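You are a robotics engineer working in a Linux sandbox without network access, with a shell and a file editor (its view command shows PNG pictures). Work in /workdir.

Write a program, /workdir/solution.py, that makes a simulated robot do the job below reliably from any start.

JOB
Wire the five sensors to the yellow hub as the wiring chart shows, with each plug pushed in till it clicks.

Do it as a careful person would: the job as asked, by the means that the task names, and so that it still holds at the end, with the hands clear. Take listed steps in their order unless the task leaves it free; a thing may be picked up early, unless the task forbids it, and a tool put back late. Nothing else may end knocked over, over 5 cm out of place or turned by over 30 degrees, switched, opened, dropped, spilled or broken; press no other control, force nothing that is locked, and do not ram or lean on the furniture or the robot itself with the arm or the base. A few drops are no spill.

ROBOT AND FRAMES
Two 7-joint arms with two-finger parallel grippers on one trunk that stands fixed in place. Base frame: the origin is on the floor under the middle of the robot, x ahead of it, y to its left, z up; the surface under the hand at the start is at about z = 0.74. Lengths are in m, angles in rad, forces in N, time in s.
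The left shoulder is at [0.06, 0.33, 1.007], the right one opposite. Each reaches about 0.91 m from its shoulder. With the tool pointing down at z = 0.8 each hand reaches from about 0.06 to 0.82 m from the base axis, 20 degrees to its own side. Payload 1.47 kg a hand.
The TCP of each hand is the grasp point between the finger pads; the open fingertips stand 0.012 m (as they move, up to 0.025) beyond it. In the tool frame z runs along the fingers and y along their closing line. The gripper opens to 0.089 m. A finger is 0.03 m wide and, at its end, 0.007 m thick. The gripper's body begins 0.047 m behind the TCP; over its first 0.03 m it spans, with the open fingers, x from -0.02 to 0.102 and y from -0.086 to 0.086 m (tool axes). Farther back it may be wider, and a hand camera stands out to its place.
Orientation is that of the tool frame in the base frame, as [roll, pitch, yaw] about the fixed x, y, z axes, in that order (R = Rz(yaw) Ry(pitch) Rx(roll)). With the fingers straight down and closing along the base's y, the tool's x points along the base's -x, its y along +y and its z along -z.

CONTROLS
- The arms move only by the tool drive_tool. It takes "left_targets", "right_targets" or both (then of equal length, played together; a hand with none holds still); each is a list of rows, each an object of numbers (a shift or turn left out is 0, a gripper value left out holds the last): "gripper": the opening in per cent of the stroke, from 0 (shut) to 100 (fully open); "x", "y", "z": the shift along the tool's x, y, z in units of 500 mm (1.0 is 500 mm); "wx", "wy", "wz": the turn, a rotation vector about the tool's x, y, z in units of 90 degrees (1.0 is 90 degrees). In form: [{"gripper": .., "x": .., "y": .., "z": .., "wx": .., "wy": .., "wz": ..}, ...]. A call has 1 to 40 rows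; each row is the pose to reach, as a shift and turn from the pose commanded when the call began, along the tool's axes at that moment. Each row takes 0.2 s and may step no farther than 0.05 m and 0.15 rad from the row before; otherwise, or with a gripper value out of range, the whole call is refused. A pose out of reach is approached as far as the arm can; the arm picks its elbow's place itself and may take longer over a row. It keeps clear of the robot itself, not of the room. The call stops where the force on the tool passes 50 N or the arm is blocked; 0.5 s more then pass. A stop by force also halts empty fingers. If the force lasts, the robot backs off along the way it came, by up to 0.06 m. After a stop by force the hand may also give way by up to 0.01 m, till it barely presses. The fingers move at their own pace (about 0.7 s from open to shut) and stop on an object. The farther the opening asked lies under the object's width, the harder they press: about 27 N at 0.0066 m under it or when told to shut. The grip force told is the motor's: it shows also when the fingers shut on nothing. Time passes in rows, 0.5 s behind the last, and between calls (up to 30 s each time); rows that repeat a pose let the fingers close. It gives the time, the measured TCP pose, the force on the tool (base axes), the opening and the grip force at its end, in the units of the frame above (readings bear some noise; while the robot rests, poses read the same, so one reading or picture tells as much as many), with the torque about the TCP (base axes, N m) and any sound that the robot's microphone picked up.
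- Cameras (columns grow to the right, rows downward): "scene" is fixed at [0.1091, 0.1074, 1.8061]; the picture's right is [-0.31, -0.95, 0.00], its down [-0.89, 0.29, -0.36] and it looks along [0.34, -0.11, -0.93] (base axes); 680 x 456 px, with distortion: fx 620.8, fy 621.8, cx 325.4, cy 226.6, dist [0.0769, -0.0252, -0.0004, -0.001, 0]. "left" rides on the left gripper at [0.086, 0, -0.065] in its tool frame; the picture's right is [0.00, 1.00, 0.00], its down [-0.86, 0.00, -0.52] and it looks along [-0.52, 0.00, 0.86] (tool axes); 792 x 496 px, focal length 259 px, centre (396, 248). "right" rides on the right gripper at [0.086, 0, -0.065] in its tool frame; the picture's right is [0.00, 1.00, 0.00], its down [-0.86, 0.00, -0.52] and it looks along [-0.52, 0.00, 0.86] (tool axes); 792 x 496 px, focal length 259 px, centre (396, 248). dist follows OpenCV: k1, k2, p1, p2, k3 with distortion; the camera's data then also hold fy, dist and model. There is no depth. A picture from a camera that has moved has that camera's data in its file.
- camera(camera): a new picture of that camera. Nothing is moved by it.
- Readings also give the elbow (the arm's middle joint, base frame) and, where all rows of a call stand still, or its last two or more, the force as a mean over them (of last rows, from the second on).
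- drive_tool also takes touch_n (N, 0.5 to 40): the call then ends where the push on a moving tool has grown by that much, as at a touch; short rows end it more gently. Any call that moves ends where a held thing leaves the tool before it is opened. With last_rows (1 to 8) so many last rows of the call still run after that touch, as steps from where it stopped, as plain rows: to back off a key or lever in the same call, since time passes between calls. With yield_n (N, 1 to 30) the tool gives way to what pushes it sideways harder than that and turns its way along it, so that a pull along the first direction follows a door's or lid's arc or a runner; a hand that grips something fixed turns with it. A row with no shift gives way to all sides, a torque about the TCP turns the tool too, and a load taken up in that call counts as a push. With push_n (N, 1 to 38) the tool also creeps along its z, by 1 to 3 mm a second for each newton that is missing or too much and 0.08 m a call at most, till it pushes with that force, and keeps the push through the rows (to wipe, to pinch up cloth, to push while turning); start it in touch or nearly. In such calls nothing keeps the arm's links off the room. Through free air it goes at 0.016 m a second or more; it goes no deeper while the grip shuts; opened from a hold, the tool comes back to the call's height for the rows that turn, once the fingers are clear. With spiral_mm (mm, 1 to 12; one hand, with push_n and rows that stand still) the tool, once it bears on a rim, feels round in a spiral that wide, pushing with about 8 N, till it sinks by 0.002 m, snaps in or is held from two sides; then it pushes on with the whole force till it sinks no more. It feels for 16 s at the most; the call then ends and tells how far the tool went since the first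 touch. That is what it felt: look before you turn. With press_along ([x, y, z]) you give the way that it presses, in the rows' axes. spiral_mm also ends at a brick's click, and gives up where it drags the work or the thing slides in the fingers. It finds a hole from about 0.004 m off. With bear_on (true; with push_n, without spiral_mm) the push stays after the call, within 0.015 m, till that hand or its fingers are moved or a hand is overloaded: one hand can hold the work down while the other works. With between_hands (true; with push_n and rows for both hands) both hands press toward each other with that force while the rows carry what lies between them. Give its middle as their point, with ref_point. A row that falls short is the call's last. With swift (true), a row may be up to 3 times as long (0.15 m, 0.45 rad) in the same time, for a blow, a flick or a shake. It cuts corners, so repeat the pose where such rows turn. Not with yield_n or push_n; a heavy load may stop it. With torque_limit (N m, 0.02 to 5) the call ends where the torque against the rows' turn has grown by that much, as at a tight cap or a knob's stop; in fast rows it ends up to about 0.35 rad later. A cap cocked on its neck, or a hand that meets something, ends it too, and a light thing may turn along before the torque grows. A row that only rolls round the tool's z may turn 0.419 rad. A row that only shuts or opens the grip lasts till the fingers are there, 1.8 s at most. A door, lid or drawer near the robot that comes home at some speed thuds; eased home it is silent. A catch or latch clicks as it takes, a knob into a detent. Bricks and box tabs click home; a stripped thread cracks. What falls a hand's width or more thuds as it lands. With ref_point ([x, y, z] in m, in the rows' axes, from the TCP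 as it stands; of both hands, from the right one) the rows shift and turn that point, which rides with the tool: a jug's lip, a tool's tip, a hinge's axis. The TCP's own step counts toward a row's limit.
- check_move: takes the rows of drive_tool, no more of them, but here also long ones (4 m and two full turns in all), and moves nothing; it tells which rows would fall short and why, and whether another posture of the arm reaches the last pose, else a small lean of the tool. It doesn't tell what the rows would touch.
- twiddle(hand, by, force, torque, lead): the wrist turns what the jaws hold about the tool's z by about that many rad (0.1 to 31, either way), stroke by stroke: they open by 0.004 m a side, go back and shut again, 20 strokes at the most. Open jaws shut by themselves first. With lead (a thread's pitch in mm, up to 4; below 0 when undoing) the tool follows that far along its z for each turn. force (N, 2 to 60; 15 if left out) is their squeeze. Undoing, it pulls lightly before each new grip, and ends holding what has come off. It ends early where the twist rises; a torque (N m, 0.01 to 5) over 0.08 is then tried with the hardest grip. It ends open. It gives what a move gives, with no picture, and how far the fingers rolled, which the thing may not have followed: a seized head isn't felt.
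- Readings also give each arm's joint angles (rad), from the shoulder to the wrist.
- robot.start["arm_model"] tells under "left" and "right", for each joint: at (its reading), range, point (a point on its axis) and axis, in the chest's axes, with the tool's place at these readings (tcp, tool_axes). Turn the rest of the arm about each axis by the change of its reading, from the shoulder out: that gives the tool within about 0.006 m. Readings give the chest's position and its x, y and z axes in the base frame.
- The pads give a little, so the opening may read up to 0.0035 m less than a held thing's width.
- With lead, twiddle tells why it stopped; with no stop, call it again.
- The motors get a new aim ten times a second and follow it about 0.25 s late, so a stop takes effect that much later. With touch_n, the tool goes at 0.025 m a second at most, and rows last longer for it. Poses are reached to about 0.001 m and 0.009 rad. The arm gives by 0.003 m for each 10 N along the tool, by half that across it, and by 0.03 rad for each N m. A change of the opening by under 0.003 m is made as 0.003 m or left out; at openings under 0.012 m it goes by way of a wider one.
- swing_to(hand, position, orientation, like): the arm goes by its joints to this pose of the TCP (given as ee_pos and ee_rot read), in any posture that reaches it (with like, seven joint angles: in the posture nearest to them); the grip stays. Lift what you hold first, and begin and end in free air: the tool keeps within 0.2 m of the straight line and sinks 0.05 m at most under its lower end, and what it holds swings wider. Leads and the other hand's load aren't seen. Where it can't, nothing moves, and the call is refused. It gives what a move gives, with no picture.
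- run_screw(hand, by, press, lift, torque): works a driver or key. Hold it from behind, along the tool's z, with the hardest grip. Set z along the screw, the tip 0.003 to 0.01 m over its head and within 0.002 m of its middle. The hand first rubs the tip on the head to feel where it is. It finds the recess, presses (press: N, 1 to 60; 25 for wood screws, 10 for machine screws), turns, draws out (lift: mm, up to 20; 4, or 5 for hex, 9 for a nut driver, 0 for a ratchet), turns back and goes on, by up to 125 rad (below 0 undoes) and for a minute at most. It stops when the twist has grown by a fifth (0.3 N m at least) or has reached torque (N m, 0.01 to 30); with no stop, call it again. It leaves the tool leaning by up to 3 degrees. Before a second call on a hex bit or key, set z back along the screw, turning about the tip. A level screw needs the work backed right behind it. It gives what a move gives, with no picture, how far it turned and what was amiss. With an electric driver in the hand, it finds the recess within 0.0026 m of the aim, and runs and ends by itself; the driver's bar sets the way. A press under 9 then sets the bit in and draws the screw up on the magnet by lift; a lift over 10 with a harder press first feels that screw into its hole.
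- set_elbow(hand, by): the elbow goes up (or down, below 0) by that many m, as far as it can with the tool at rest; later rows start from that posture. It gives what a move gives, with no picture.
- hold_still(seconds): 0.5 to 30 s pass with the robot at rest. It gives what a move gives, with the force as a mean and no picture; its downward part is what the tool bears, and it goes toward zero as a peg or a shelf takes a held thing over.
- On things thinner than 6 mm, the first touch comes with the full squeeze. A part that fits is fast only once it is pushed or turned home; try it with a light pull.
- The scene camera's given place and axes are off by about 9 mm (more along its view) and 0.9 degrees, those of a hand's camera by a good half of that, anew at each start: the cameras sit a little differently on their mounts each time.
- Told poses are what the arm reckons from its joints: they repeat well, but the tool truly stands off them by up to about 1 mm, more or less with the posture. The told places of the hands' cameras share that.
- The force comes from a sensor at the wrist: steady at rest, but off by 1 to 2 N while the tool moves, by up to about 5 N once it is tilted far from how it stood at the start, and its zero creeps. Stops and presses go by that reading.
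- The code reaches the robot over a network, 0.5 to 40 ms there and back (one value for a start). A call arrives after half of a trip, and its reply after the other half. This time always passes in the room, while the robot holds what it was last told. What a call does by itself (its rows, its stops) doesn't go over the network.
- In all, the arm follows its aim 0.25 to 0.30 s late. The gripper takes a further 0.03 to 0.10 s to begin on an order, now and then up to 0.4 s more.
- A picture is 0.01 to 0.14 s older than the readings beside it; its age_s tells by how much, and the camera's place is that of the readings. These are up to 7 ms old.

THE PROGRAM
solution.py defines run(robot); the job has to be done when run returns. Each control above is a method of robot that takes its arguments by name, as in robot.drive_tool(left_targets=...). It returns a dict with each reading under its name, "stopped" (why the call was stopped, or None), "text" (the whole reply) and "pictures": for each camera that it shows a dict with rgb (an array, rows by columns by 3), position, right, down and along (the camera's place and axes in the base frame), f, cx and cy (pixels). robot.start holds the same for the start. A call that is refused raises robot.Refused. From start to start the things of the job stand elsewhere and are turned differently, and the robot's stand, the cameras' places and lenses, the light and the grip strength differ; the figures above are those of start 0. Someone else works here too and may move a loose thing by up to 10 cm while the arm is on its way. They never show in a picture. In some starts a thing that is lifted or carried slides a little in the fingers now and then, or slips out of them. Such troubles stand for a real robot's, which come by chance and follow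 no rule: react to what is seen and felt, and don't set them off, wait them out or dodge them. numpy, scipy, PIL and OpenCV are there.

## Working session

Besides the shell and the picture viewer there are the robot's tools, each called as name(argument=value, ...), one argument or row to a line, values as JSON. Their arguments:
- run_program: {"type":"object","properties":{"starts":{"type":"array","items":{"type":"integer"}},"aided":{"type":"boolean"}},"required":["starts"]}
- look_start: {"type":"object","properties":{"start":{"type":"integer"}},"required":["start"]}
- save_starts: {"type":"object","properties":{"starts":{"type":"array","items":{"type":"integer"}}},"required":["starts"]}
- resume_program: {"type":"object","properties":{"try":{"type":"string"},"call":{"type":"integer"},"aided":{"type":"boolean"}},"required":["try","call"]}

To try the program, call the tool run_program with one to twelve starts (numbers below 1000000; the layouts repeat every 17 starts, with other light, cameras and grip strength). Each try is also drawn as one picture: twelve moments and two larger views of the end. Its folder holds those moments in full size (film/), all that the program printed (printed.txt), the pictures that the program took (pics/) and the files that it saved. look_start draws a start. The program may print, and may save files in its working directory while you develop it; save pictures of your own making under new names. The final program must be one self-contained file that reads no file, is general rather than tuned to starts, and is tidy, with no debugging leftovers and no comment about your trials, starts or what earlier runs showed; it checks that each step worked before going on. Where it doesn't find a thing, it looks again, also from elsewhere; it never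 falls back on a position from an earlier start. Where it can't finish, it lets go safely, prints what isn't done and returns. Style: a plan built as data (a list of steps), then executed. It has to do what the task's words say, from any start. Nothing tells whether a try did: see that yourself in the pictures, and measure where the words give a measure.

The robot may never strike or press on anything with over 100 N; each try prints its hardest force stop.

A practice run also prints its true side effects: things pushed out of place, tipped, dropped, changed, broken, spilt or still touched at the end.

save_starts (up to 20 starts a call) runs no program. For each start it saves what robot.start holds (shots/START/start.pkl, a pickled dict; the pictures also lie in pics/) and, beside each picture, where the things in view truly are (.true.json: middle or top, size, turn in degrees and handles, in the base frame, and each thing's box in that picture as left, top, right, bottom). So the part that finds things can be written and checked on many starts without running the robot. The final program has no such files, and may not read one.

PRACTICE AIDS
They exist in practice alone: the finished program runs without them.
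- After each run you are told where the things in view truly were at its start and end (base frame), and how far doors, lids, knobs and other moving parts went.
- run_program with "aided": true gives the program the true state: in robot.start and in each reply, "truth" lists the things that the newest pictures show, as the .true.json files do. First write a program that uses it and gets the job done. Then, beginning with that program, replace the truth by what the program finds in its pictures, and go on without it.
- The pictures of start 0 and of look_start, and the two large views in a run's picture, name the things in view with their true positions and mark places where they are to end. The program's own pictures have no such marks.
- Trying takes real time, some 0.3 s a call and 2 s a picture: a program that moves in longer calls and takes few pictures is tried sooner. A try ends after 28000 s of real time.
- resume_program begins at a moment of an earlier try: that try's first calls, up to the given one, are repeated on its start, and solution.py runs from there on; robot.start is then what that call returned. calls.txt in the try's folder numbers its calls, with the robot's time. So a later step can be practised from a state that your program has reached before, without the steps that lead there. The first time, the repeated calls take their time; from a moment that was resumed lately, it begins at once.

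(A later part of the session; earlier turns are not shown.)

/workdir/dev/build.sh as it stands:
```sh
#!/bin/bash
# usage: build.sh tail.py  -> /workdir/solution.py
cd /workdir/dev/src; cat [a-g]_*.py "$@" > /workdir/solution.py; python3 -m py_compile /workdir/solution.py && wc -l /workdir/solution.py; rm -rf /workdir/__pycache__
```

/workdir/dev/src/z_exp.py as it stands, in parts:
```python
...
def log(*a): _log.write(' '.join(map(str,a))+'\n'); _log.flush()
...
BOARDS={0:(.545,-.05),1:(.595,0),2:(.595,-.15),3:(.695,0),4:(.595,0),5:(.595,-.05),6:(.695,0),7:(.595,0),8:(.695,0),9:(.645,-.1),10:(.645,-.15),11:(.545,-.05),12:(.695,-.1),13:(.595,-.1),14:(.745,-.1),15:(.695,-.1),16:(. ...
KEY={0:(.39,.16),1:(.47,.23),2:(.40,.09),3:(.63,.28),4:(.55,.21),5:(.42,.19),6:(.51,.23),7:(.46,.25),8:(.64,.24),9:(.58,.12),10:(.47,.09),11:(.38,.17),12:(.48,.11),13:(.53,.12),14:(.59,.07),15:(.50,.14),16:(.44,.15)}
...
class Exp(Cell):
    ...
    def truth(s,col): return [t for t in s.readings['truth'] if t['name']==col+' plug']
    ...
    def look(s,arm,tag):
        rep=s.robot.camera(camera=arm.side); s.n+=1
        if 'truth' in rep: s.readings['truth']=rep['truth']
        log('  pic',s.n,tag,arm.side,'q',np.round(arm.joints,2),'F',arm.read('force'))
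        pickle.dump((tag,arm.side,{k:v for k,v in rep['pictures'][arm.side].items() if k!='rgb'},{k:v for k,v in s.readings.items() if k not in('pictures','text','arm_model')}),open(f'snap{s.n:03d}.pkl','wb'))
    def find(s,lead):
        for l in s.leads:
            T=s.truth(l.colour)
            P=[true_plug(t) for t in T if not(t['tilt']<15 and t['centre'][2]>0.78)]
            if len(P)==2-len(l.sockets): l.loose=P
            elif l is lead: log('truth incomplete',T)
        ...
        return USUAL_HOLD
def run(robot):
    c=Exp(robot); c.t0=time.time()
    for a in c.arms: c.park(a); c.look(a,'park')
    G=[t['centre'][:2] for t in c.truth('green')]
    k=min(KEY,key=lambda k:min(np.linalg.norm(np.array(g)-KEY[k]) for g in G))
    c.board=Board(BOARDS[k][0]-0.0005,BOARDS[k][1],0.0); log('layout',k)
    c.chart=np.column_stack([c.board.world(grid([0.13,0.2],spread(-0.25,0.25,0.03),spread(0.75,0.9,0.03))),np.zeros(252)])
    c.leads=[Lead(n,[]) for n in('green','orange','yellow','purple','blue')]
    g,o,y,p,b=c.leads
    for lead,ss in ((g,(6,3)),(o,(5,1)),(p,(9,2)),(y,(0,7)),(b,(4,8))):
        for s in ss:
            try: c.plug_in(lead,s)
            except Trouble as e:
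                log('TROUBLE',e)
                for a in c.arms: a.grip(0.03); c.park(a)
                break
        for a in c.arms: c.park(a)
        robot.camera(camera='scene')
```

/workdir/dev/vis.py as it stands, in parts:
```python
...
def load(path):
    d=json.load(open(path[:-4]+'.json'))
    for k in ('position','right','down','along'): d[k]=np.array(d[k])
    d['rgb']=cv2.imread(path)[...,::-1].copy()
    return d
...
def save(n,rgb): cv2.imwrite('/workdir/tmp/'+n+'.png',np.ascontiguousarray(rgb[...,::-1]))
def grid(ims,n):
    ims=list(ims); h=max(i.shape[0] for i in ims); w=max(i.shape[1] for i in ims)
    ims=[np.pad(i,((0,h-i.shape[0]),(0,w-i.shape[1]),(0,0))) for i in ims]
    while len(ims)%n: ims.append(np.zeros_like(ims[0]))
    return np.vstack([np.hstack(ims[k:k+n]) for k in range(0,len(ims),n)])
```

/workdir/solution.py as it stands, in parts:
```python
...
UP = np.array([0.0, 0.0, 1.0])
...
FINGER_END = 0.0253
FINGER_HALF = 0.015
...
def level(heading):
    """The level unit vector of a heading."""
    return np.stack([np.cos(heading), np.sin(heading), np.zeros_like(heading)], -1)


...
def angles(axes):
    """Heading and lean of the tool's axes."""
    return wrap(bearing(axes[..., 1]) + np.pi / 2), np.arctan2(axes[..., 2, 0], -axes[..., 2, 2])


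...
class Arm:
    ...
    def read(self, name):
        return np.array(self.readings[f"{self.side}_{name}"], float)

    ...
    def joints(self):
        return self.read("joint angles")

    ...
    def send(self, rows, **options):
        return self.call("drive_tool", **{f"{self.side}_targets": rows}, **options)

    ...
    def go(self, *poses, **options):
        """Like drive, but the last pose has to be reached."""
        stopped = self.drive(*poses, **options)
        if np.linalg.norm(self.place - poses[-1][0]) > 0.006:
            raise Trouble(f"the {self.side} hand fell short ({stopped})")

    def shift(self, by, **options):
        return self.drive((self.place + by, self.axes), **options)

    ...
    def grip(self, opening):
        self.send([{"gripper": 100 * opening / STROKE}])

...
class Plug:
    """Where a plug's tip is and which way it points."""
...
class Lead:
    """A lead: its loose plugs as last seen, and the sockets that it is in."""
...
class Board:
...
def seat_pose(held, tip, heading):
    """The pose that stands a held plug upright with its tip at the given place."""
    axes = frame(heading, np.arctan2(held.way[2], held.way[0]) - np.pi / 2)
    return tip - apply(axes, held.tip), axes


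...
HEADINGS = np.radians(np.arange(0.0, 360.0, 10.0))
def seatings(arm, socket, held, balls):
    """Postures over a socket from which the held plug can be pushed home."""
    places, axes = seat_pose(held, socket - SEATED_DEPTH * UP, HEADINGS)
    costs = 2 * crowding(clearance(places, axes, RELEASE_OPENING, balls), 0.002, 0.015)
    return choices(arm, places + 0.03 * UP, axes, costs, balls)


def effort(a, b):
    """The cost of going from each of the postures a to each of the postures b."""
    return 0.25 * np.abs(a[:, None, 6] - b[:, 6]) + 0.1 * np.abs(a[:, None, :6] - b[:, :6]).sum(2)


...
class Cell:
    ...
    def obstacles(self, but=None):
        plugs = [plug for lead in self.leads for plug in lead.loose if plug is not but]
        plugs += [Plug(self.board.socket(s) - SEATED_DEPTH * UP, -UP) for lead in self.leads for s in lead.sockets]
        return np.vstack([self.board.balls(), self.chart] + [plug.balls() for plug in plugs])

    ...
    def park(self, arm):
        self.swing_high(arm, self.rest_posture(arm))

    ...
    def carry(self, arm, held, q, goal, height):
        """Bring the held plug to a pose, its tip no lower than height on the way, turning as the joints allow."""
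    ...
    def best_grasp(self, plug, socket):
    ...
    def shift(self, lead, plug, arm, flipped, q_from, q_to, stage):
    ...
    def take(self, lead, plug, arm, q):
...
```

run_program(
  starts=[0,3,13],
  aided=true,
)

```text
start 0: the program ran to its end; ended at 295 s after 201 calls; force stops 0; side effects: none; picture: runs/010_start0/film.png
truly, at the start (base frame, m): yellow lead middle [0.615, 0.423, 0.743]; yellow plug middle [0.479, 0.429, 0.747], turned -83.0 degrees; yellow plug middle [0.485, 0.383, 0.747], turned -83.0 degrees; orange lead middle [0.499, 0.304, 0.743]; orange plug middle [0.362, 0.31, 0.747], turned -83.0 degrees; orange plug middle [0.368, 0.265, 0.747], turned -83.0 degrees; green lead middle [0.53, 0.172, 0.743]; green plug middle [0.397, 0.203, 0.747], turned -94.0 degrees; green plug middle [0.394, 0.158, 0.747], turned -94.0 degrees; purple lead middle [0.57, -0.336, 0.743]; purple plug middle [0.444, -0.285, 0.747], turned -103.0 degrees; purple plug middle [0.434, -0.329, 0.747], turned -103.0 degrees; blue lead middle [0.569, -0.47, 0.743]; blue plug middle [0.451, -0.401, 0.747], turned -111.0 degrees; blue plug middle [0.435, -0.444, 0.747], turned -111.0 degrees; wiring chart middle [0.757, -0.09, 0.873], turned -92.0 degrees
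truly, at the end (base frame, m): yellow lead middle [0.448, 0.061, 0.787]; yellow plug middle [0.433, 0.086, 0.8], turned 122.0 degrees; yellow plug middle [0.511, -0.068, 0.786], turned -33.0 degrees; orange lead middle [0.503, 0.302, 0.743]; orange plug middle [0.363, 0.31, 0.748], turned -85.0 degrees; orange plug middle [0.374, 0.289, 0.748], turned -95.0 degrees; green lead middle [0.574, 0.115, 0.781]; green plug middle [0.464, 0.265, 0.748], turned -137.0 degrees; green plug middle [0.544, 0.0, 0.796], turned 1.0 degrees; purple lead middle [0.539, -0.126, 0.788]; purple plug middle [0.459, -0.015, 0.761], turned 49.0 degrees; purple plug middle [0.544, -0.15, 0.796], turned 42.0 degrees; blue lead middle [0.457, -0.188, 0.783]; blue plug middle [0.625, -0.291, 0.748], turned -112.0 degrees; blue plug middle [0.433, -0.184, 0.806], turned 57.0 degrees

start 3: the program ran to its end; ended at 333 s after 234 calls; force stops 0; side effects: none; picture: runs/010_start3/film.png
truly, at the start (base frame, m): yellow lead middle [0.676, 0.501, 0.743]; yellow plug middle [0.54, 0.486, 0.747], turned -74.0 degrees; yellow plug middle [0.553, 0.442, 0.747], turned -74.0 degrees; orange lead middle [0.62, 0.333, 0.743]; orange plug middle [0.485, 0.351, 0.747], turned -88.0 degrees; orange plug middle [0.487, 0.305, 0.747], turned -88.0 degrees; green lead middle [0.767, 0.312, 0.744]; green plug middle [0.632, 0.329, 0.748], turned -88.0 degrees; green plug middle [0.634, 0.284, 0.747], turned -87.0 degrees; purple lead middle [0.657, -0.215, 0.743]; purple plug middle [0.519, -0.232, 0.747], turned -64.0 degrees; purple plug middle [0.539, -0.272, 0.747], turned -64.0 degrees; blue lead middle [0.641, -0.396, 0.743]; blue plug middle [0.513, -0.352,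 0.747], turned -99.0 degrees; blue plug middle [0.505, -0.397, 0.747], turned -99.0 degrees
truly, at the end (base frame, m): yellow lead middle [0.632, 0.154, 0.779]; yellow plug middle [0.584, 0.136, 0.8], turned 122.0 degrees; yellow plug middle [0.788, 0.172, 0.748], turned -128.0 degrees; orange lead middle [0.687, 0.139, 0.783]; orange plug middle [0.694, 0.1, 0.796], turned -120.0 degrees; orange plug middle [0.576, 0.038, 0.755], turned 106.0 degrees; green lead middle [0.661, 0.188, 0.749]; green plug middle [0.565, 0.285, 0.748], turned 41.0 degrees; green plug middle [0.532, 0.188, 0.747], turned 93.0 degrees; purple lead middle [0.737, -0.174, 0.786]; purple plug middle [0.695, -0.099, 0.801], turned -46.0 degrees; purple plug middle [0.589, -0.253, 0.748], turned -60.0 degrees; blue lead middle [0.631, -0.134, 0.778]; blue plug middle [0.816, -0.216, 0.748], turned -108.0 degrees; blue plug middle [0.584, -0.136, 0.8], turned 61.0 degrees

start 13: the program ran to its end; ended at 183 s after 116 calls; force stops 0; side effects: none; picture: runs/010_start13/film.png
truly, at the start (base frame, m): yellow lead middle [0.631, 0.338, 0.743]; yellow plug middle [0.507, 0.394, 0.747], turned -105.0 degrees; yellow plug middle [0.495, 0.349, 0.747], turned -105.0 degrees; orange lead middle [0.584, 0.215, 0.744]; orange plug middle [0.464, 0.278, 0.747], turned -104.0 degrees; orange plug middle [0.449, 0.234, 0.747], turned -105.0 degrees; green lead middle [0.647, 0.189, 0.744]; green plug middle [0.513, 0.168, 0.748], turned -73.0 degrees; green plug middle [0.525, 0.125, 0.747], turned -72.0 degrees; purple lead middle [0.599, -0.308, 0.743]; purple plug middle [0.461, -0.319, 0.747], turned -66.0 degrees; purple plug middle [0.479, -0.361, 0.747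], turned -66.0 degrees; blue lead middle [0.629, -0.441, 0.743]; blue plug middle [0.493, -0.454, 0.747], turned -75.0 degrees; blue plug middle [0.505, -0.498, 0.747], turned -75.0 degrees
truly, at the end (base frame, m): yellow lead middle [0.63, 0.344, 0.743]; yellow plug middle [0.502, 0.39, 0.748], turned -99.0 degrees; yellow plug middle [0.495, 0.351, 0.748], turned -104.0 degrees; orange lead middle [0.626, 0.118, 0.782]; orange plug middle [0.515, 0.282, 0.748], turned -142.0 degrees; orange plug middle [0.595, 0.0, 0.8], turned -137.0 degrees; green lead middle [0.66, 0.015, 0.786]; green plug middle [0.596, -0.05, 0.801], turned -101.0 degrees; green plug middle [0.554, 0.147, 0.748], turned -139.0 degrees; purple lead middle [0.532, -0.333, 0.744]; purple plug middle [0.418, -0.411, 0.748], turned -38.0 degrees; purple plug middle [0.414, -0.366, 0.748], turned -74.0 degrees; blue lead middle [0.494, -0.249, 0.759]; blue plug middle [0.477, -0.409, 0.748], turned 172.0 degrees; blue plug middle [0.484, -0.291, 0.754], turned 100.0 degrees
```

```bash
cd /workdir/runs; cut -c1-200 010_start0/log.txt
```

```text
  pic 1 park left q [ 0.25 -0.62 -0.38  2.22 -0.22  1.5  -0.05] F [ 0.4 -0.2  0.5]
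  pic 2 park right q [ 0.26 -0.62 -0.39  2.22 -0.22  1.5  -0.05] F [0.1 0.4 0.3]
layout 0
t=7.2 wall=11 direct cost inf green [([0.397, 0.203, 0.747], 176, 90), ([0.394, 0.158, 0.747], 176, 90)]
t=7.2 wall=12 shift cost 3.43 [False] [Plug(tip=array([0.481, 0.162, 0.747]), way=array([-0.766, -0.643,  0.   ]), colour=None)] green [([0.397, 0.203, 0.747], 176, 90), ([0.394, 0.158, 0.747], 176, 9
  pic 3 above left q [ 0.76 -0.15 -0.29  2.51 -0.07  0.78 -2.69] F [0.5 0.4 0. ]
t=19.9 wall=32 set down green [([0.453, 0.21, 0.748], 206, 90), ([0.499, 0.177, 0.749], 220, 90)]
t=20.8 wall=33 opened green [([0.453, 0.21, 0.748], 206, 90), ([0.497, 0.176, 0.747], 214, 90)]
t=21.8 wall=34 lifted green [([0.453, 0.21, 0.748], 206, 90), ([0.497, 0.176, 0.747], 214, 90)]
  pic 4 left it left q [ 0.68  0.17 -0.36  2.22  0.08  0.76 -2.18] F [-0.1  0.3 -0.5]
t=21.8 wall=35 direct cost 1.20 green [([0.453, 0.21, 0.748], 206, 90), ([0.497, 0.176, 0.747], 214, 90)]
  pic 5 behind left q [ 0.03  1.07 -0.11  0.98  0.61  2.03 -2.63] F [2.8 0.8 0.7]
t=30.2 wall=45 gripped green [([0.453, 0.21, 0.748], 206, 90), ([0.497, 0.175, 0.748], 214, 90)]
   held [ 7.472  0.076 48.492] [ 0.497 -0.004  0.868] usual [ 6.629  0.    49.763]
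  pic 6 hover left q [ 1.01  0.91 -0.43  1.04 -0.06  1.58 -0.89] F [-0.3 -1.2  0.1]
   held [ 7.248 -0.268 47.846] [ 0.503 -0.003  0.864] usual [ 6.629  0.    49.763]
t=37.1 wall=63 over green [([0.431, 0.194, 0.748], 153, 90), ([0.545, -0.001, 0.809], 270, 0)]
t=40.7 wall=70 pushed snap green [([0.43, 0.194, 0.748], 157, 90), ([0.544, 0.0, 0.796], 271, 1)]
  pic 7 seated left q [ 0.96  1.03 -0.39  0.79 -0.07  1.72 -0.87] F [-0.7 -1.1  0.7]
t=43.1 wall=75 direct cost inf green [([0.43, 0.194, 0.748], 157, 90), ([0.544, 0.0, 0.796], 271, 1)]
t=43.1 wall=76 shift cost 2.35 [True] [Plug(tip=array([0.446, 0.284, 0.747]), way=array([-0.5  ,  0.866,  0.   ]), colour=None)] green [([0.43, 0.194, 0.748], 157, 90), ([0.544, 0.0, 0.796], 271, 1)]
  pic 8 above left q [ 0.61 -0.09 -0.25  2.45 -0.03  0.78 -0.02] F [ 0.3  0.  -0.2]
t=55.6 wall=97 set down green [([0.458, 0.263, 0.748], 121, 90), ([0.544, 0.0, 0.796], 271, 1)]
t=57.0 wall=100 opened green [([0.464, 0.266, 0.748], 130, 93), ([0.544, 0.0, 0.796], 271, 1)]
t=58.0 wall=102 lifted green [([0.464, 0.267, 0.748], 133, 93), ([0.544, 0.0, 0.796], 271, 1)]
  pic 9 left it left q [ 0.42 -0.03 -0.25  2.45 -0.    0.72 -0.87] F [-0.1  0.1  0. ]
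t=58.0 wall=103 direct cost inf green [([0.464, 0.267, 0.748], 133, 93), ([0.544, 0.0, 0.796], 271, 1)]
t=58.0 wall=104 shift cost 1.17 [False] [Plug(tip=array([0.446, 0.284, 0.747]), way=array([-0.5  ,  0.866,  0.   ]), colour=None)] green [([0.464, 0.267, 0.748], 133, 93), ([0.544, 0.0, 0.796], 271, 1
  pic 10 above left q [ 0.38 -0.04 -0.22  2.4  -0.02  0.79  2.5 ] F [ 0.4 -0.2 -0.1]
t=71.5 wall=125 set down green [([0.458, 0.264, 0.749], 125, 95), ([0.544, 0.0, 0.796], 271, 1)]
t=73.0 wall=128 opened green [([0.463, 0.266, 0.748], 132, 93), ([0.544, 0.0, 0.796], 271, 1)]
t=74.0 wall=130 lifted green [([0.463, 0.266, 0.748], 133, 93), ([0.544, 0.0, 0.796], 271, 1)]
  pic 11 left it left q [ 0.43 -0.02 -0.26  2.45 -0.    0.72  2.27] F [-0.3  0.   0. ]
t=74.0 wall=131 direct cost inf green [([0.463, 0.266, 0.748], 133, 93), ([0.544, 0.0, 0.796], 271, 1)]
t=74.0 wall=131 shift cost 1.15 [False] [Plug(tip=array([0.446, 0.284, 0.747]), way=array([-0.5  ,  0.866,  0.   ]), colour=None)] green [([0.463, 0.266, 0.748], 133, 93), ([0.544, 0.0, 0.796], 271, 1
  pic 12 above left q [ 0.37 -0.05 -0.21  2.41 -0.02  0.78  2.5 ] F [ 0.2 -0.5 -0.3]
t=84.0 wall=146 set down green [([0.458, 0.264, 0.749], 124, 94), ([0.544, 0.0, 0.796], 271, 1)]
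t=85.4 wall=148 opened green [([0.464, 0.266, 0.748], 130, 93), ([0.544, 0.0, 0.796], 271, 1)]
t=86.4 wall=150 lifted green [([0.464, 0.266, 0.748], 132, 93), ([0.544, 0.0, 0.796], 271, 1)]
  pic 13 left it left q [ 0.43 -0.02 -0.26  2.45 -0.01  0.71  2.27] F [ 0.3 -0.1 -0.1]
t=86.4 wall=151 direct cost inf green [([0.464, 0.266, 0.748], 132, 93), ([0.544, 0.0, 0.796], 271, 1)]
t=86.4 wall=151 shift cost 1.14 [False] [Plug(tip=array([0.446, 0.284, 0.747]), way=array([-0.5  ,  0.866,  0.   ]), colour=None)] green [([0.464, 0.266, 0.748], 132, 93), ([0.544, 0.0, 0.796], 271, 1
  pic 14 above left q [ 0.37 -0.04 -0.21  2.39 -0.01  0.79  2.48] F [0.2 0.  0.1]
t=96.4 wall=165 set down green [([0.458, 0.264, 0.749], 126, 96), ([0.544, 0.0, 0.796], 271, 1)]
t=97.8 wall=167 opened green [([0.462, 0.266, 0.748], 132, 93), ([0.544, 0.0, 0.796], 271, 1)]
t=98.7 wall=169 lifted green [([0.462, 0.266, 0.748], 132, 93), ([0.544, 0.0, 0.796], 271, 1)]
  pic 15 left it left q [ 0.43 -0.02 -0.26  2.45 -0.01  0.71  2.27] F [ 0.2 -0.4  0.2]
t=98.7 wall=170 direct cost inf green [([0.462, 0.266, 0.748], 132, 93), ([0.544, 0.0, 0.796], 271, 1)]
t=98.7 wall=170 shift cost 1.13 [False] [Plug(tip=array([0.446, 0.284, 0.747]), way=array([-0.5  ,  0.866,  0.   ]), colour=None)] green [([0.462, 0.266, 0.748], 132, 93), ([0.544, 0.0, 0.796], 271, 1
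  pic 16 above left q [ 0.37 -0.05 -0.21  2.41 -0.02  0.78  2.48] F [ 0.  -0.1 -0.7]
t=108.2 wall=185 set down green [([0.459, 0.263, 0.749], 126, 95), ([0.544, 0.0, 0.796], 271, 1)]
t=109.6 wall=188 opened green [([0.464, 0.266, 0.748], 131, 93), ([0.544, 0.0, 0.796], 271, 1)]
t=110.5 wall=190 lifted green [([0.464, 0.266, 0.748], 132, 93), ([0.544, 0.0, 0.796], 271, 1)]
  pic 17 left it left q [ 0.43 -0.02 -0.26  2.44 -0.01  0.72  2.27] F [ 0.   0.  -0.2]
TROUBLE too many shifts
t=120.2 wall=201 direct cost inf orange [([0.363, 0.31, 0.748], 185, 90), ([0.375, 0.289, 0.748], 175, 90)]
t=120.2 wall=202 shift cost inf [] [] orange [([0.363, 0.31, 0.748], 185, 90), ([0.375, 0.289, 0.748], 175, 90)]
TROUBLE no way to shift
t=126.2 wall=208 direct cost 2.79 purple [([0.444, -0.285, 0.747], 167, 90), ([0.434, -0.329, 0.747], 167, 90)]
  pic 18 behind right q [ 0.3   1.15 -0.77  1.05  0.55  2.23  2.93] F [ 0.3 -1.6  1.7]
t=135.3 wall=219 gripped purple [([0.444, -0.285, 0.747], 167, 90), ([0.434, -0.328, 0.748], 167, 90)]
   held [ 7.491  0.153 49.956] [0.5   0.003 0.866] usual [ 6.629  0.    49.763]
  pic 19 hover right q [ 0.56  0.55 -0.54  1.66  0.69  1.42  0.66] F [ 0.3 -0.3 -0.1]
   held [ 8.314  0.311 49.42 ] [0.518 0.001 0.855] usual [ 6.629  0.    49.763]
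t=144.0 wall=238 over purple [([0.579, -0.362, 0.748], 92, 90), ([0.545, -0.15, 0.809], 311, 1)]
t=149.7 wall=251 pushed snap purple [([0.577, -0.358, 0.748], 95, 90), ([0.544, -0.15, 0.796], 312, 0)]
  pic 20 seated right q [ 0.51  0.61 -0.54  1.56  0.69  1.5   0.65] F [ 0.3 -0.2 -0.1]
t=152.0 wall=256 direct cost 1.43 purple [([0.577, -0.358, 0.748], 96, 90), ([0.544, -0.15, 0.796], 312, 0)]
  pic 21 behind right q [-0.33  0.88 -0.27  1.38  0.94  1.76 -2.52] F [ 2.3 -0.1  1. ]
t=161.8 wall=268 gripped purple [([0.577, -0.358, 0.747], 96, 90), ([0.544, -0.15, 0.796], 312, 0)]
   held [ 5.74  -0.32  50.139] [0.502 0.    0.865] usual [ 6.629  0.    49.763]
  pic 22 hover right q [ 0.77  0.56 -0.05  1.52 -0.13  1.57 -0.29] F [-0.9 -1.1  1.1]
   held [-17.473   0.453   9.546] [-0.489  0.007 -0.872] usual [ 6.629  0.    49.763]
t=168.7 wall=289 over purple [([0.436, -0.049, 0.819], 26, 177), ([0.544, -0.15, 0.796], 312, 0)]
t=184.5 wall=326 pushed None purple [([0.443, -0.048, 0.814], 28, 174), ([0.544, -0.15, 0.796], 312, 0)]
  pic 23 seated right q [ 0.75  0.56 -0.02  1.45 -0.13  1.56 -0.29] F [-0.7 -0.7  0.8]
TROUBLE no click
t=195.1 wall=343 direct cost 2.15 yellow [([0.479, 0.429, 0.747], 187, 90), ([0.485, 0.383, 0.747], 187, 90)]
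  pic 24 behind left q [-0.04  1.29 -0.48  0.6   0.26  2.32  2.89] F [ 2.6 -0.5  0.6]
t=203.7 wall=355 gripped yellow [([0.479, 0.43, 0.748], 187, 90), ([0.485, 0.383, 0.747], 187, 90)]
   held [ 7.785  0.237 48.988] [0.503 0.002 0.864] usual [ 6.629  0.    49.763]
  pic 25 hover left q [ 0.55  0.32 -0.22  1.91  0.47  1.32  0.64] F [ 1.9  1.  -0.6]
   held [ 7.783  0.088 49.089] [0.515 0.001 0.857] usual [ 6.629  0.    49.763]
t=212.9 wall=381 over yellow [([0.436, 0.086, 0.814], 30, 1), ([0.529, 0.366, 0.748], 246, 90)]
t=220.6 wall=397 pushed snap yellow [([0.433, 0.086, 0.8], 33, 3), ([0.538, 0.361, 0.748], 237, 90)]
  pic 26 seated left q [ 0.5   0.36 -0.21  1.83  0.45  1.37  0.62] F [ 1.4  0.7 -0.1]
t=222.9 wall=402 direct cost 1.44 yellow [([0.433, 0.086, 0.8], 32, 2), ([0.538, 0.361, 0.748], 237, 90)]
  pic 27 behind left q [-0.36  1.17 -0.16  0.8   0.66  2.1  -2.59] F [ 2.4  1.1 -0.1]
t=233.0 wall=413 gripped yellow [([0.433, 0.086, 0.8], 32, 2), ([0.538, 0.36, 0.748], 236, 90)]
   held [ 7.     0.977 50.478] [0.497 0.022 0.868] usual [ 6.629  0.    49.763]
  pic 28 hover left q [ 1.02  0.75 -0.22  1.3  -0.36  1.3  -1.12] F [-1.1 -1.2  0. ]
   held [-16.69    0.179   9.021] [-0.491 -0.011 -0.871] usual [ 6.629  0.    49.763]
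t=240.9 wall=435 over yellow [([0.433, 0.086, 0.8], 32, 2), ([0.546, -0.052, 0.813], 279, 179)]
t=243.4 wall=443 pushed None yellow [([0.433, 0.086, 0.8], 32, 2), ([0.547, -0.054, 0.809], 279, 177)]
  pic 29 seated left q [ 1.    0.78 -0.17  1.16 -0.33  1.4  -1.12] F [-1.1 -1.1 -0.3]
TROUBLE no click
t=254.2 wall=462 direct cost 2.25 blue [([0.451, -0.401, 0.747], 159, 90), ([0.435, -0.444, 0.747], 159, 90)]
  pic 30 behind right q [ 0.04  1.36 -1.02  0.76  0.71  2.39  2.79] F [ 0.  -2.1  1.7]
t=263.5 wall=473 gripped blue [([0.451, -0.401, 0.747], 159, 90), ([0.435, -0.445, 0.748], 159, 90)]
   held [ 7.063 -0.369 49.036] [ 0.502 -0.002  0.865] usual [ 6.629  0.    49.763]
  pic 31 hover right q [ 2.16 -0.44 -1.94  2.1   0.01  1.19  0.94] F [ 0.3 -0.8  0.2]
   held [ 6.808  0.139 49.834] [0.518 0.005 0.855] usual [ 6.629  0.    49.763]
t=272.8 wall=497 over blue [([0.518, -0.378, 0.748], 112, 90), ([0.436, -0.185, 0.814], 319, 1)]
t=284.8 wall=523 pushed None blue [([0.625, -0.291, 0.748], 158, 90), ([0.433, -0.184, 0.805], 327, 7)]
  pic 32 seated right q [ 2.22 -0.5  -1.99  1.99 -0.05  1.28  0.99] F [-0.1 -0.2 -0.1]
TROUBLE no click
```

View /workdir/runs/010_start0/film.png

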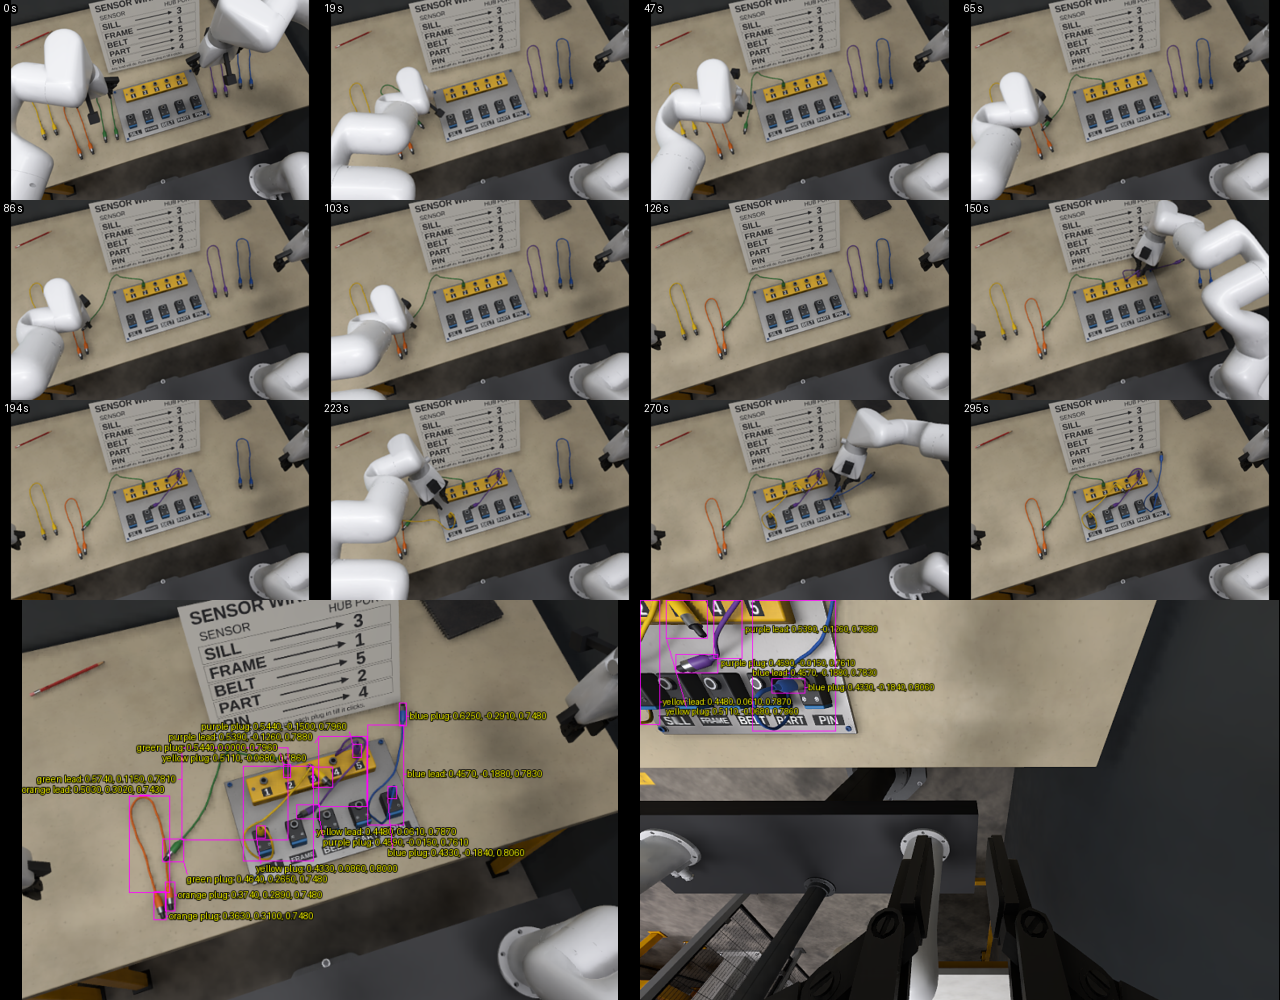

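```bash
cd /workdir/runs; grep -hv "pic \|direct cost\|lifted\|gripped\|shift cost" 010_start3/log.txt 010_start13/log.txt | cut -c1-150 | sed 's/usual.*//; s/wall=[0-9]* //'; ls 010_start0/pics | head -8
cd ../dev; python3 -c "
from vis import *
f=sorted(glob.glob('../runs/010_start0/pics/*.png'))
print(len(f))
ims=[load(f[k+2])['rgb'][40:400,150:640] for k in (3,5,6,7,8,18,19,22,25)]
save('a',grid(ims,3))"
```

```text
layout 3
t=17.9 set down green [([0.605, 0.348, 0.748], 182, 90), ([0.564, 0.267, 0.748], 220, 90)]
t=18.9 opened green [([0.604, 0.348, 0.748], 183, 90), ([0.564, 0.268, 0.747], 183, 90)]
t=31.2 set down green [([0.604, 0.348, 0.748], 183, 90), ([0.565, 0.267, 0.748], 219, 90)]
t=32.2 opened green [([0.604, 0.348, 0.748], 184, 90), ([0.564, 0.269, 0.747], 186, 90)]
t=44.5 set down green [([0.603, 0.348, 0.748], 185, 90), ([0.564, 0.267, 0.749], 220, 90)]
t=45.5 opened green [([0.602, 0.348, 0.748], 183, 90), ([0.565, 0.269, 0.747], 185, 90)]
t=58.0 set down green [([0.6, 0.348, 0.748], 185, 90), ([0.564, 0.266, 0.748], 220, 90)]
t=59.0 opened green [([0.597, 0.347, 0.748], 181, 90), ([0.565, 0.269, 0.747], 184, 90)]
t=71.3 set down green [([0.594, 0.347, 0.748], 182, 90), ([0.564, 0.267, 0.748], 220, 90)]
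t=72.3 opened green [([0.593, 0.347, 0.748], 181, 90), ([0.564, 0.27, 0.747], 184, 90)]
TROUBLE too many shifts
   held [ 7.297 -0.807 50.209] [ 0.498 -0.003  0.867] 
   held [ 6.546 -0.229 51.286] [ 0.499 -0.001  0.866] 
t=98.4 over orange [([0.695, 0.1, 0.808], 148, 0), ([0.55, 0.329, 0.748], 319, 90)]
t=111.5 pushed snap orange [([0.694, 0.1, 0.796], 149, 1), ([0.555, 0.316, 0.748], 321, 90)]
   held [ 5.541  0.368 49.705] [0.503 0.017 0.864] 
   held [-18.357  -1.013   8.436] [-0.495 -0.039 -0.868] 
t=135.4 over orange [([0.694, 0.1, 0.796], 149, 1), ([0.588, 0.067, 0.815], 241, 166)]
t=140.7 pushed None orange [([0.694, 0.1, 0.796], 149, 1), ([0.597, 0.063, 0.792], 238, 138)]
TROUBLE no click
t=165.7 set down purple [([0.608, -0.354, 0.75], 240, 90), ([0.546, -0.271, 0.748], 203, 90)]
t=167.1 opened purple [([0.609, -0.354, 0.748], 256, 92), ([0.546, -0.271, 0.748], 203, 90)]
   held [ 7.719  0.625 49.079] [ 0.527 -0.002  0.85 ] 
   held [ 8.343 -0.22  48.772] [ 0.531 -0.001  0.847] 
t=182.4 over purple [([0.695, -0.1, 0.81], 210, 2), ([0.583, -0.262, 0.748], 214, 90)]
t=199.9 pushed None purple [([0.696, -0.099, 0.801], 224, 7), ([0.585, -0.262, 0.748], 205, 90)]
TROUBLE no click
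t=223.4 set down yellow [([0.535, 0.489, 0.748], 154, 90), ([0.522, 0.393, 0.749], 140, 90)]
t=224.4 opened yellow [([0.535, 0.489, 0.748], 153, 90), ([0.516, 0.39, 0.747], 158, 90)]
   held [ 7.235  0.532 50.625] [0.503 0.001 0.864] 
   held [ 7.808  0.492 50.993] [0.514 0.003 0.858] 
t=244.4 over yellow [([0.584, 0.136, 0.813], 32, 1), ([0.735, 0.362, 0.748], 233, 90)]
t=248.0 pushed snap yellow [([0.584, 0.136, 0.8], 32, 0), ([0.774, 0.148, 0.748], 124, 90)]
TROUBLE no way to shift
t=269.9 set down blue [([0.521, -0.352, 0.748], 200, 90), ([0.505, -0.397, 0.748], 171, 90)]
t=270.9 opened blue [([0.519, -0.35, 0.748], 187, 90), ([0.505, -0.397, 0.748], 174, 90)]
t=285.6 set down blue [([0.52, -0.351, 0.748], 200, 90), ([0.505, -0.397, 0.748], 175, 90)]
t=286.6 opened blue [([0.518, -0.348, 0.748], 187, 90), ([0.505, -0.397, 0.748], 175, 90)]
t=297.8 set down blue [([0.52, -0.352, 0.748], 200, 90), ([0.505, -0.397, 0.748], 176, 90)]
t=299.0 opened blue [([0.517, -0.349, 0.748], 188, 90), ([0.505, -0.397, 0.748], 176, 90)]
   held [ 5.906 -0.371 49.43 ] [0.502 0.004 0.865] 
   held [ 5.465  0.015 48.996] [ 0.518 -0.003  0.855] 
t=318.6 over blue [([0.677, -0.349, 0.748], 119, 90), ([0.584, -0.135, 0.815], 331, 1)]
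t=322.2 pushed snap blue [([0.779, -0.26, 0.748], 145, 90), ([0.584, -0.136, 0.8], 331, 1)]
TROUBLE no way to shift
layout 13
   held [ 6.058 -0.028 49.961] [0.481 0.004 0.877] 
   held [ 5.82  -0.031 48.95 ] [ 0.52  -0.004  0.854] 
t=22.8 over green [([0.596, -0.05, 0.81], 168, 1), ([0.554, 0.148, 0.748], 132, 90)]
t=26.3 pushed None green [([0.596, -0.051, 0.801], 169, 7), ([0.554, 0.147, 0.748], 132, 90)]
TROUBLE no click
t=47.6 set down orange [([0.484, 0.336, 0.747], 145, 90), ([0.42, 0.293, 0.748], 140, 90)]
t=48.5 opened orange [([0.484, 0.336, 0.747], 145, 90), ([0.42, 0.292, 0.747], 141, 90)]
   held [ 7.735  0.453 48.805] [0.502 0.019 0.865] 
   held [ 6.652  0.043 48.819] [0.515 0.007 0.857] 
t=66.5 over orange [([0.514, 0.285, 0.748], 130, 90), ([0.594, 0.0, 0.81], 137, 1)]
t=84.1 pushed None orange [([0.515, 0.282, 0.748], 128, 90), ([0.596, 0.0, 0.8], 133, 5)]
TROUBLE no click
t=108.9 set down purple [([0.421, -0.413, 0.749], 220, 90), ([0.429, -0.38, 0.748], 197, 92)]
t=109.9 opened purple [([0.421, -0.413, 0.748], 221, 86), ([0.427, -0.374, 0.747], 191, 90)]
TROUBLE no way to shift
   held [ 8.126  0.396 49.232] [0.497 0.003 0.868] 
TROUBLE the left hand fell short (None)
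   held [ 7.911  0.367 48.467] [0.498 0.007 0.867] 
   held [ 8.092  0.466 47.582] [0.518 0.002 0.855] 
t=157.8 over blue [([0.464, -0.425, 0.748], 83, 90), ([0.486, -0.237, 0.815], 319, 1)]
t=174.0 pushed None blue [([0.472, -0.421, 0.748], 84, 90), ([0.493, -0.238, 0.802], 325, 16)]
TROUBLE no click
000_left.json
000_left.png
000_right.json
000_right.png
000_scene.json
000_scene.png
002_left.json
002_left.png
40
```

View /workdir/tmp/a.png

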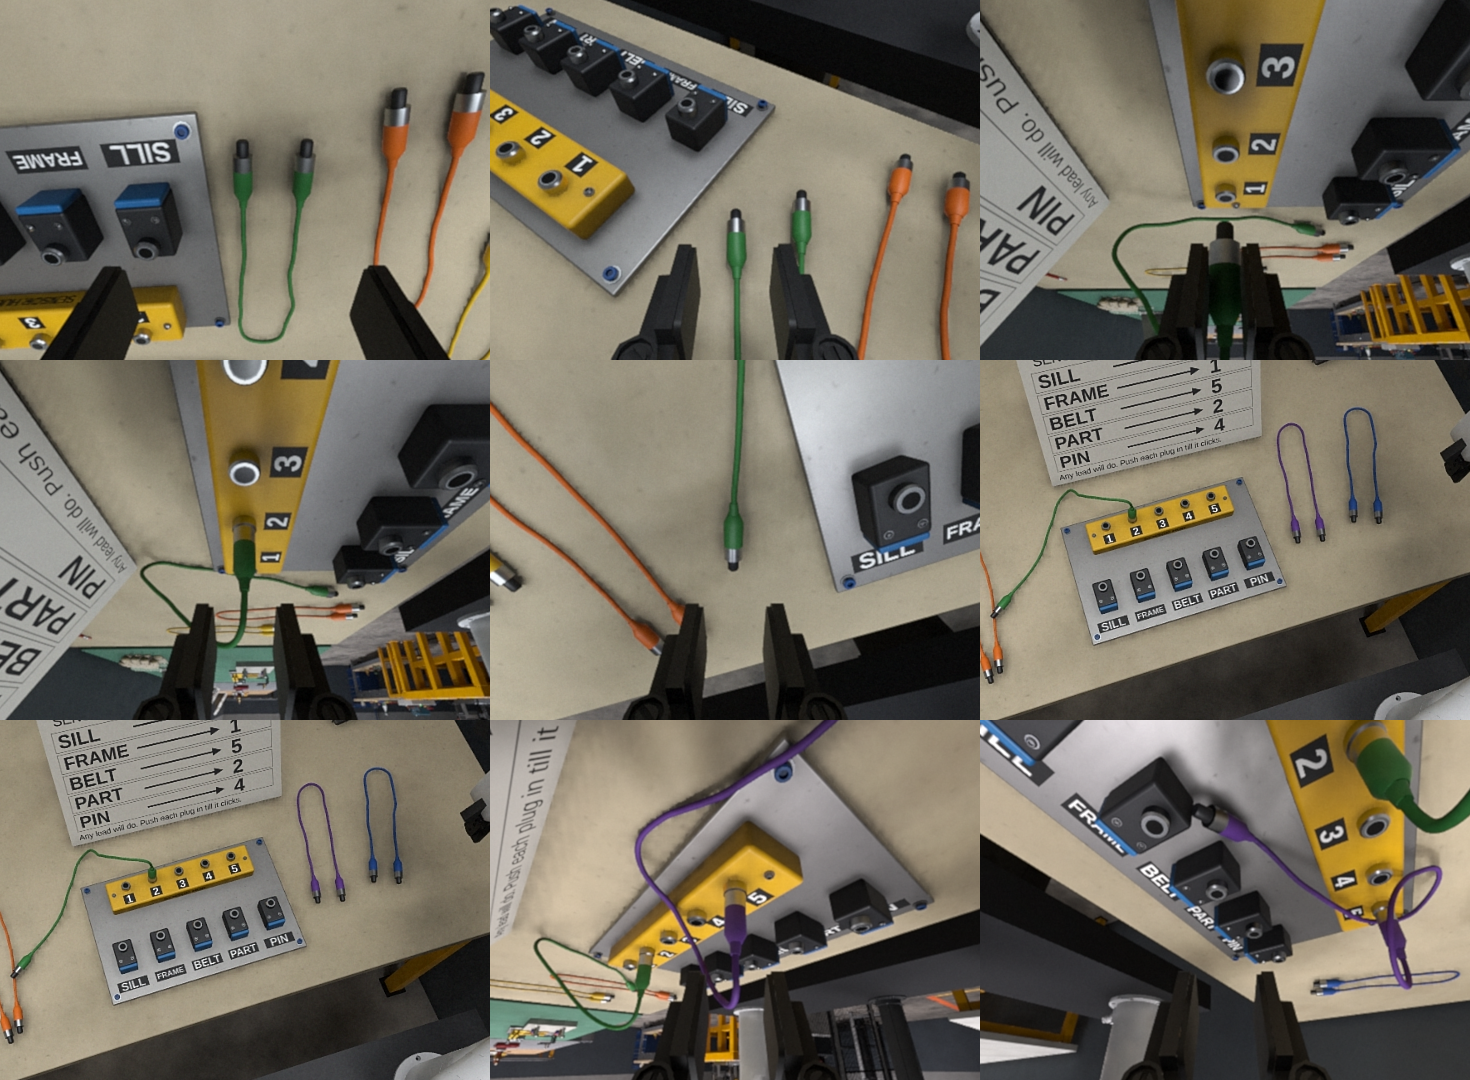

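```bash
cd /workdir
cd dev/src; python3 - <<'E'
s=open('z_exp.py').read()
s=s[:s.index('def run(robot):')]
open('z_head.py','w').write(s)
E
cat > z_ins.py <<'E'
def run(robot):
    c=Exp(robot); c.t0=time.time()
    for a in c.arms: c.park(a); c.look(a,'park')
    G=[t['centre'][:2] for t in c.truth('green')]
    k=min(KEY,key=lambda k:min(np.linalg.norm(np.array(g)-KEY[k]) for g in G))
    c.board=Board(BOARDS[k][0]-0.0008,BOARDS[k][1],0.0); log('layout',k)
    c.leads=[Lead(n,[]) for n in('green','orange','yellow','purple','blue')]
    g,o,y,p,b=c.leads
    lead,socket,mode={0:(p,9,'A'),13:(g,6,'A'),2:(g,0,'Y'),10:(g,6,'Y'),12:(g,1,'A'),15:(g,5,'P'),6:(g,6,'D'),7:(y,0,'D')}[k]
    c.find(lead)
    (cost,arm,q),plug=min([(c.best_grasp(plug,socket),plug) for plug in lead.loose],key=lambda o:o[0][0])
    held=c.take(lead,plug,arm,q)
    top=c.board.socket(socket)
    seats=seatings(arm,top,held,c.obstacles(but=plug)); j=(effort(arm.joints[None],seats.q)[0]+seats.cost).argmin(); heading=HEADINGS[seats.index[j]]
    c.carry(arm,held,seats.q[j],seat_pose(held,top+0.02*UP,heading),0.81)
    B=np.column_stack([level(heading),np.cross(UP,level(heading)),UP]); log('mode',mode,'heading',np.degrees(heading),'socket',top)
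    def T(): return min(c.truth(lead.colour),key=lambda t:np.linalg.norm(np.array(t['centre'])-arm.place))
    def tip(): return arm.place+arm.axes@held.tip
    def probe(tag):
        t=T(); e=(tip()-top)@B*1e3; m=(np.array(t['centre'])-0.0235*UP-top)@B*1e3
        log(f"  {tag:8s} tip {np.round(e,1)} true {np.round(m,0)} tilt {t['tilt']} lean {np.degrees(angles(arm.axes)[1]):.1f} F {np.round((arm.read('force')-zero)@B,1)} M {np.round((arm.read('wrist_torque')-zt)@B,2)} gf {arm.read('gripper_force')} {arm.sounds[-1]} {c.readings['stopped'] or ''}")
        return 'snap' in arm.sounds[-1]
    for off in ((0,0),(1,0),(-1,0),(0,1),(0,0)):
        aim=top+B@np.r_[off,0]*1e-3
        place,axes=seat_pose(held,aim+0.003*UP,heading)
        arm.go((place,axes),step=0.01); arm.go((place,axes))
        zero,zt=arm.read('force'),arm.read('wrist_torque'); log('offset',off,'t',c.readings['clock']); probe('over')
        arm.shift(-0.012*UP,step=0.002,touch_n=3); done=probe('touch')
        if mode=='A':
            drift=np.zeros(3)
            for F in (7,12,16,20,24):
                f=arm.read('force')-zero; dz=max(0.0005,(F-f[2])*0.00045)
                d=(aim-tip())*[1,1,0]-drift*dz
                before=tip(); arm.shift(d-dz*UP); done=probe(f'F{F}')
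                drift=((tip()-before-d)*[1,1,0]/dz+drift)/2 if F>7 else (tip()-before-d)*[1,1,0]/dz
                if done: break
        if mode=='Y':
            arm.shift(-0.012*UP,step=0.001,yield_n=1.5); done=probe('yield')
        if mode=='P':
            arm.send([{}]*10,push_n=21,press_along=(-UP@arm.axes).tolist()); done=probe('push')
        if mode=='D':
            arm.shift(-0.002*UP); probe('more')
            arm.grip(0.022); probe('open')
            corner=np.array([FINGER_HALF,0,FINGER_END]); back=top+(0.047-0.007+0.004)*UP
            arm.go((back-axes@corner,axes),step=0.01); probe('up')
            arm.grip(0.007); probe('narrow'); log('   width',arm.read('width')); c.look(arm,'narrow')
            arm.shift(-0.008*UP,step=0.002,touch_n=4); probe('touch')
            for F in (10,16,22,28):
                f=arm.read('force')-zero; dz=max(0.0005,(F-f[2])*0.00045)
                arm.shift((top-arm.place-arm.axes@corner)*[1,1,0]-dz*UP); done=probe(f'F{F}')
                if done: break
            arm.shift(0.006*UP); arm.grip(0.024)
            arm.go(seat_pose(held,top-0.012*UP,heading),step=0.01); arm.grip(0); probe('regrip')
        log('  RESULT',done)
        for i in range(6):
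            arm.shift((top-tip())*[1,1,0]+(0.012 if i==0 else 0.004)*UP)
            if 'pop' in arm.sounds[-1] or tip()[2]>top[2]: break
        arm.shift(0.01*UP); probe('out')
        m=np.array(T()['centre'])-0.0235*UP
        held=Plug(held.tip+((m-tip())[2]*UP)@arm.axes,held.way)
        if T()['tilt']>12: break
E
../build.sh z_head.py z_ins.py
```

```text
683 /workdir/solution.py
```

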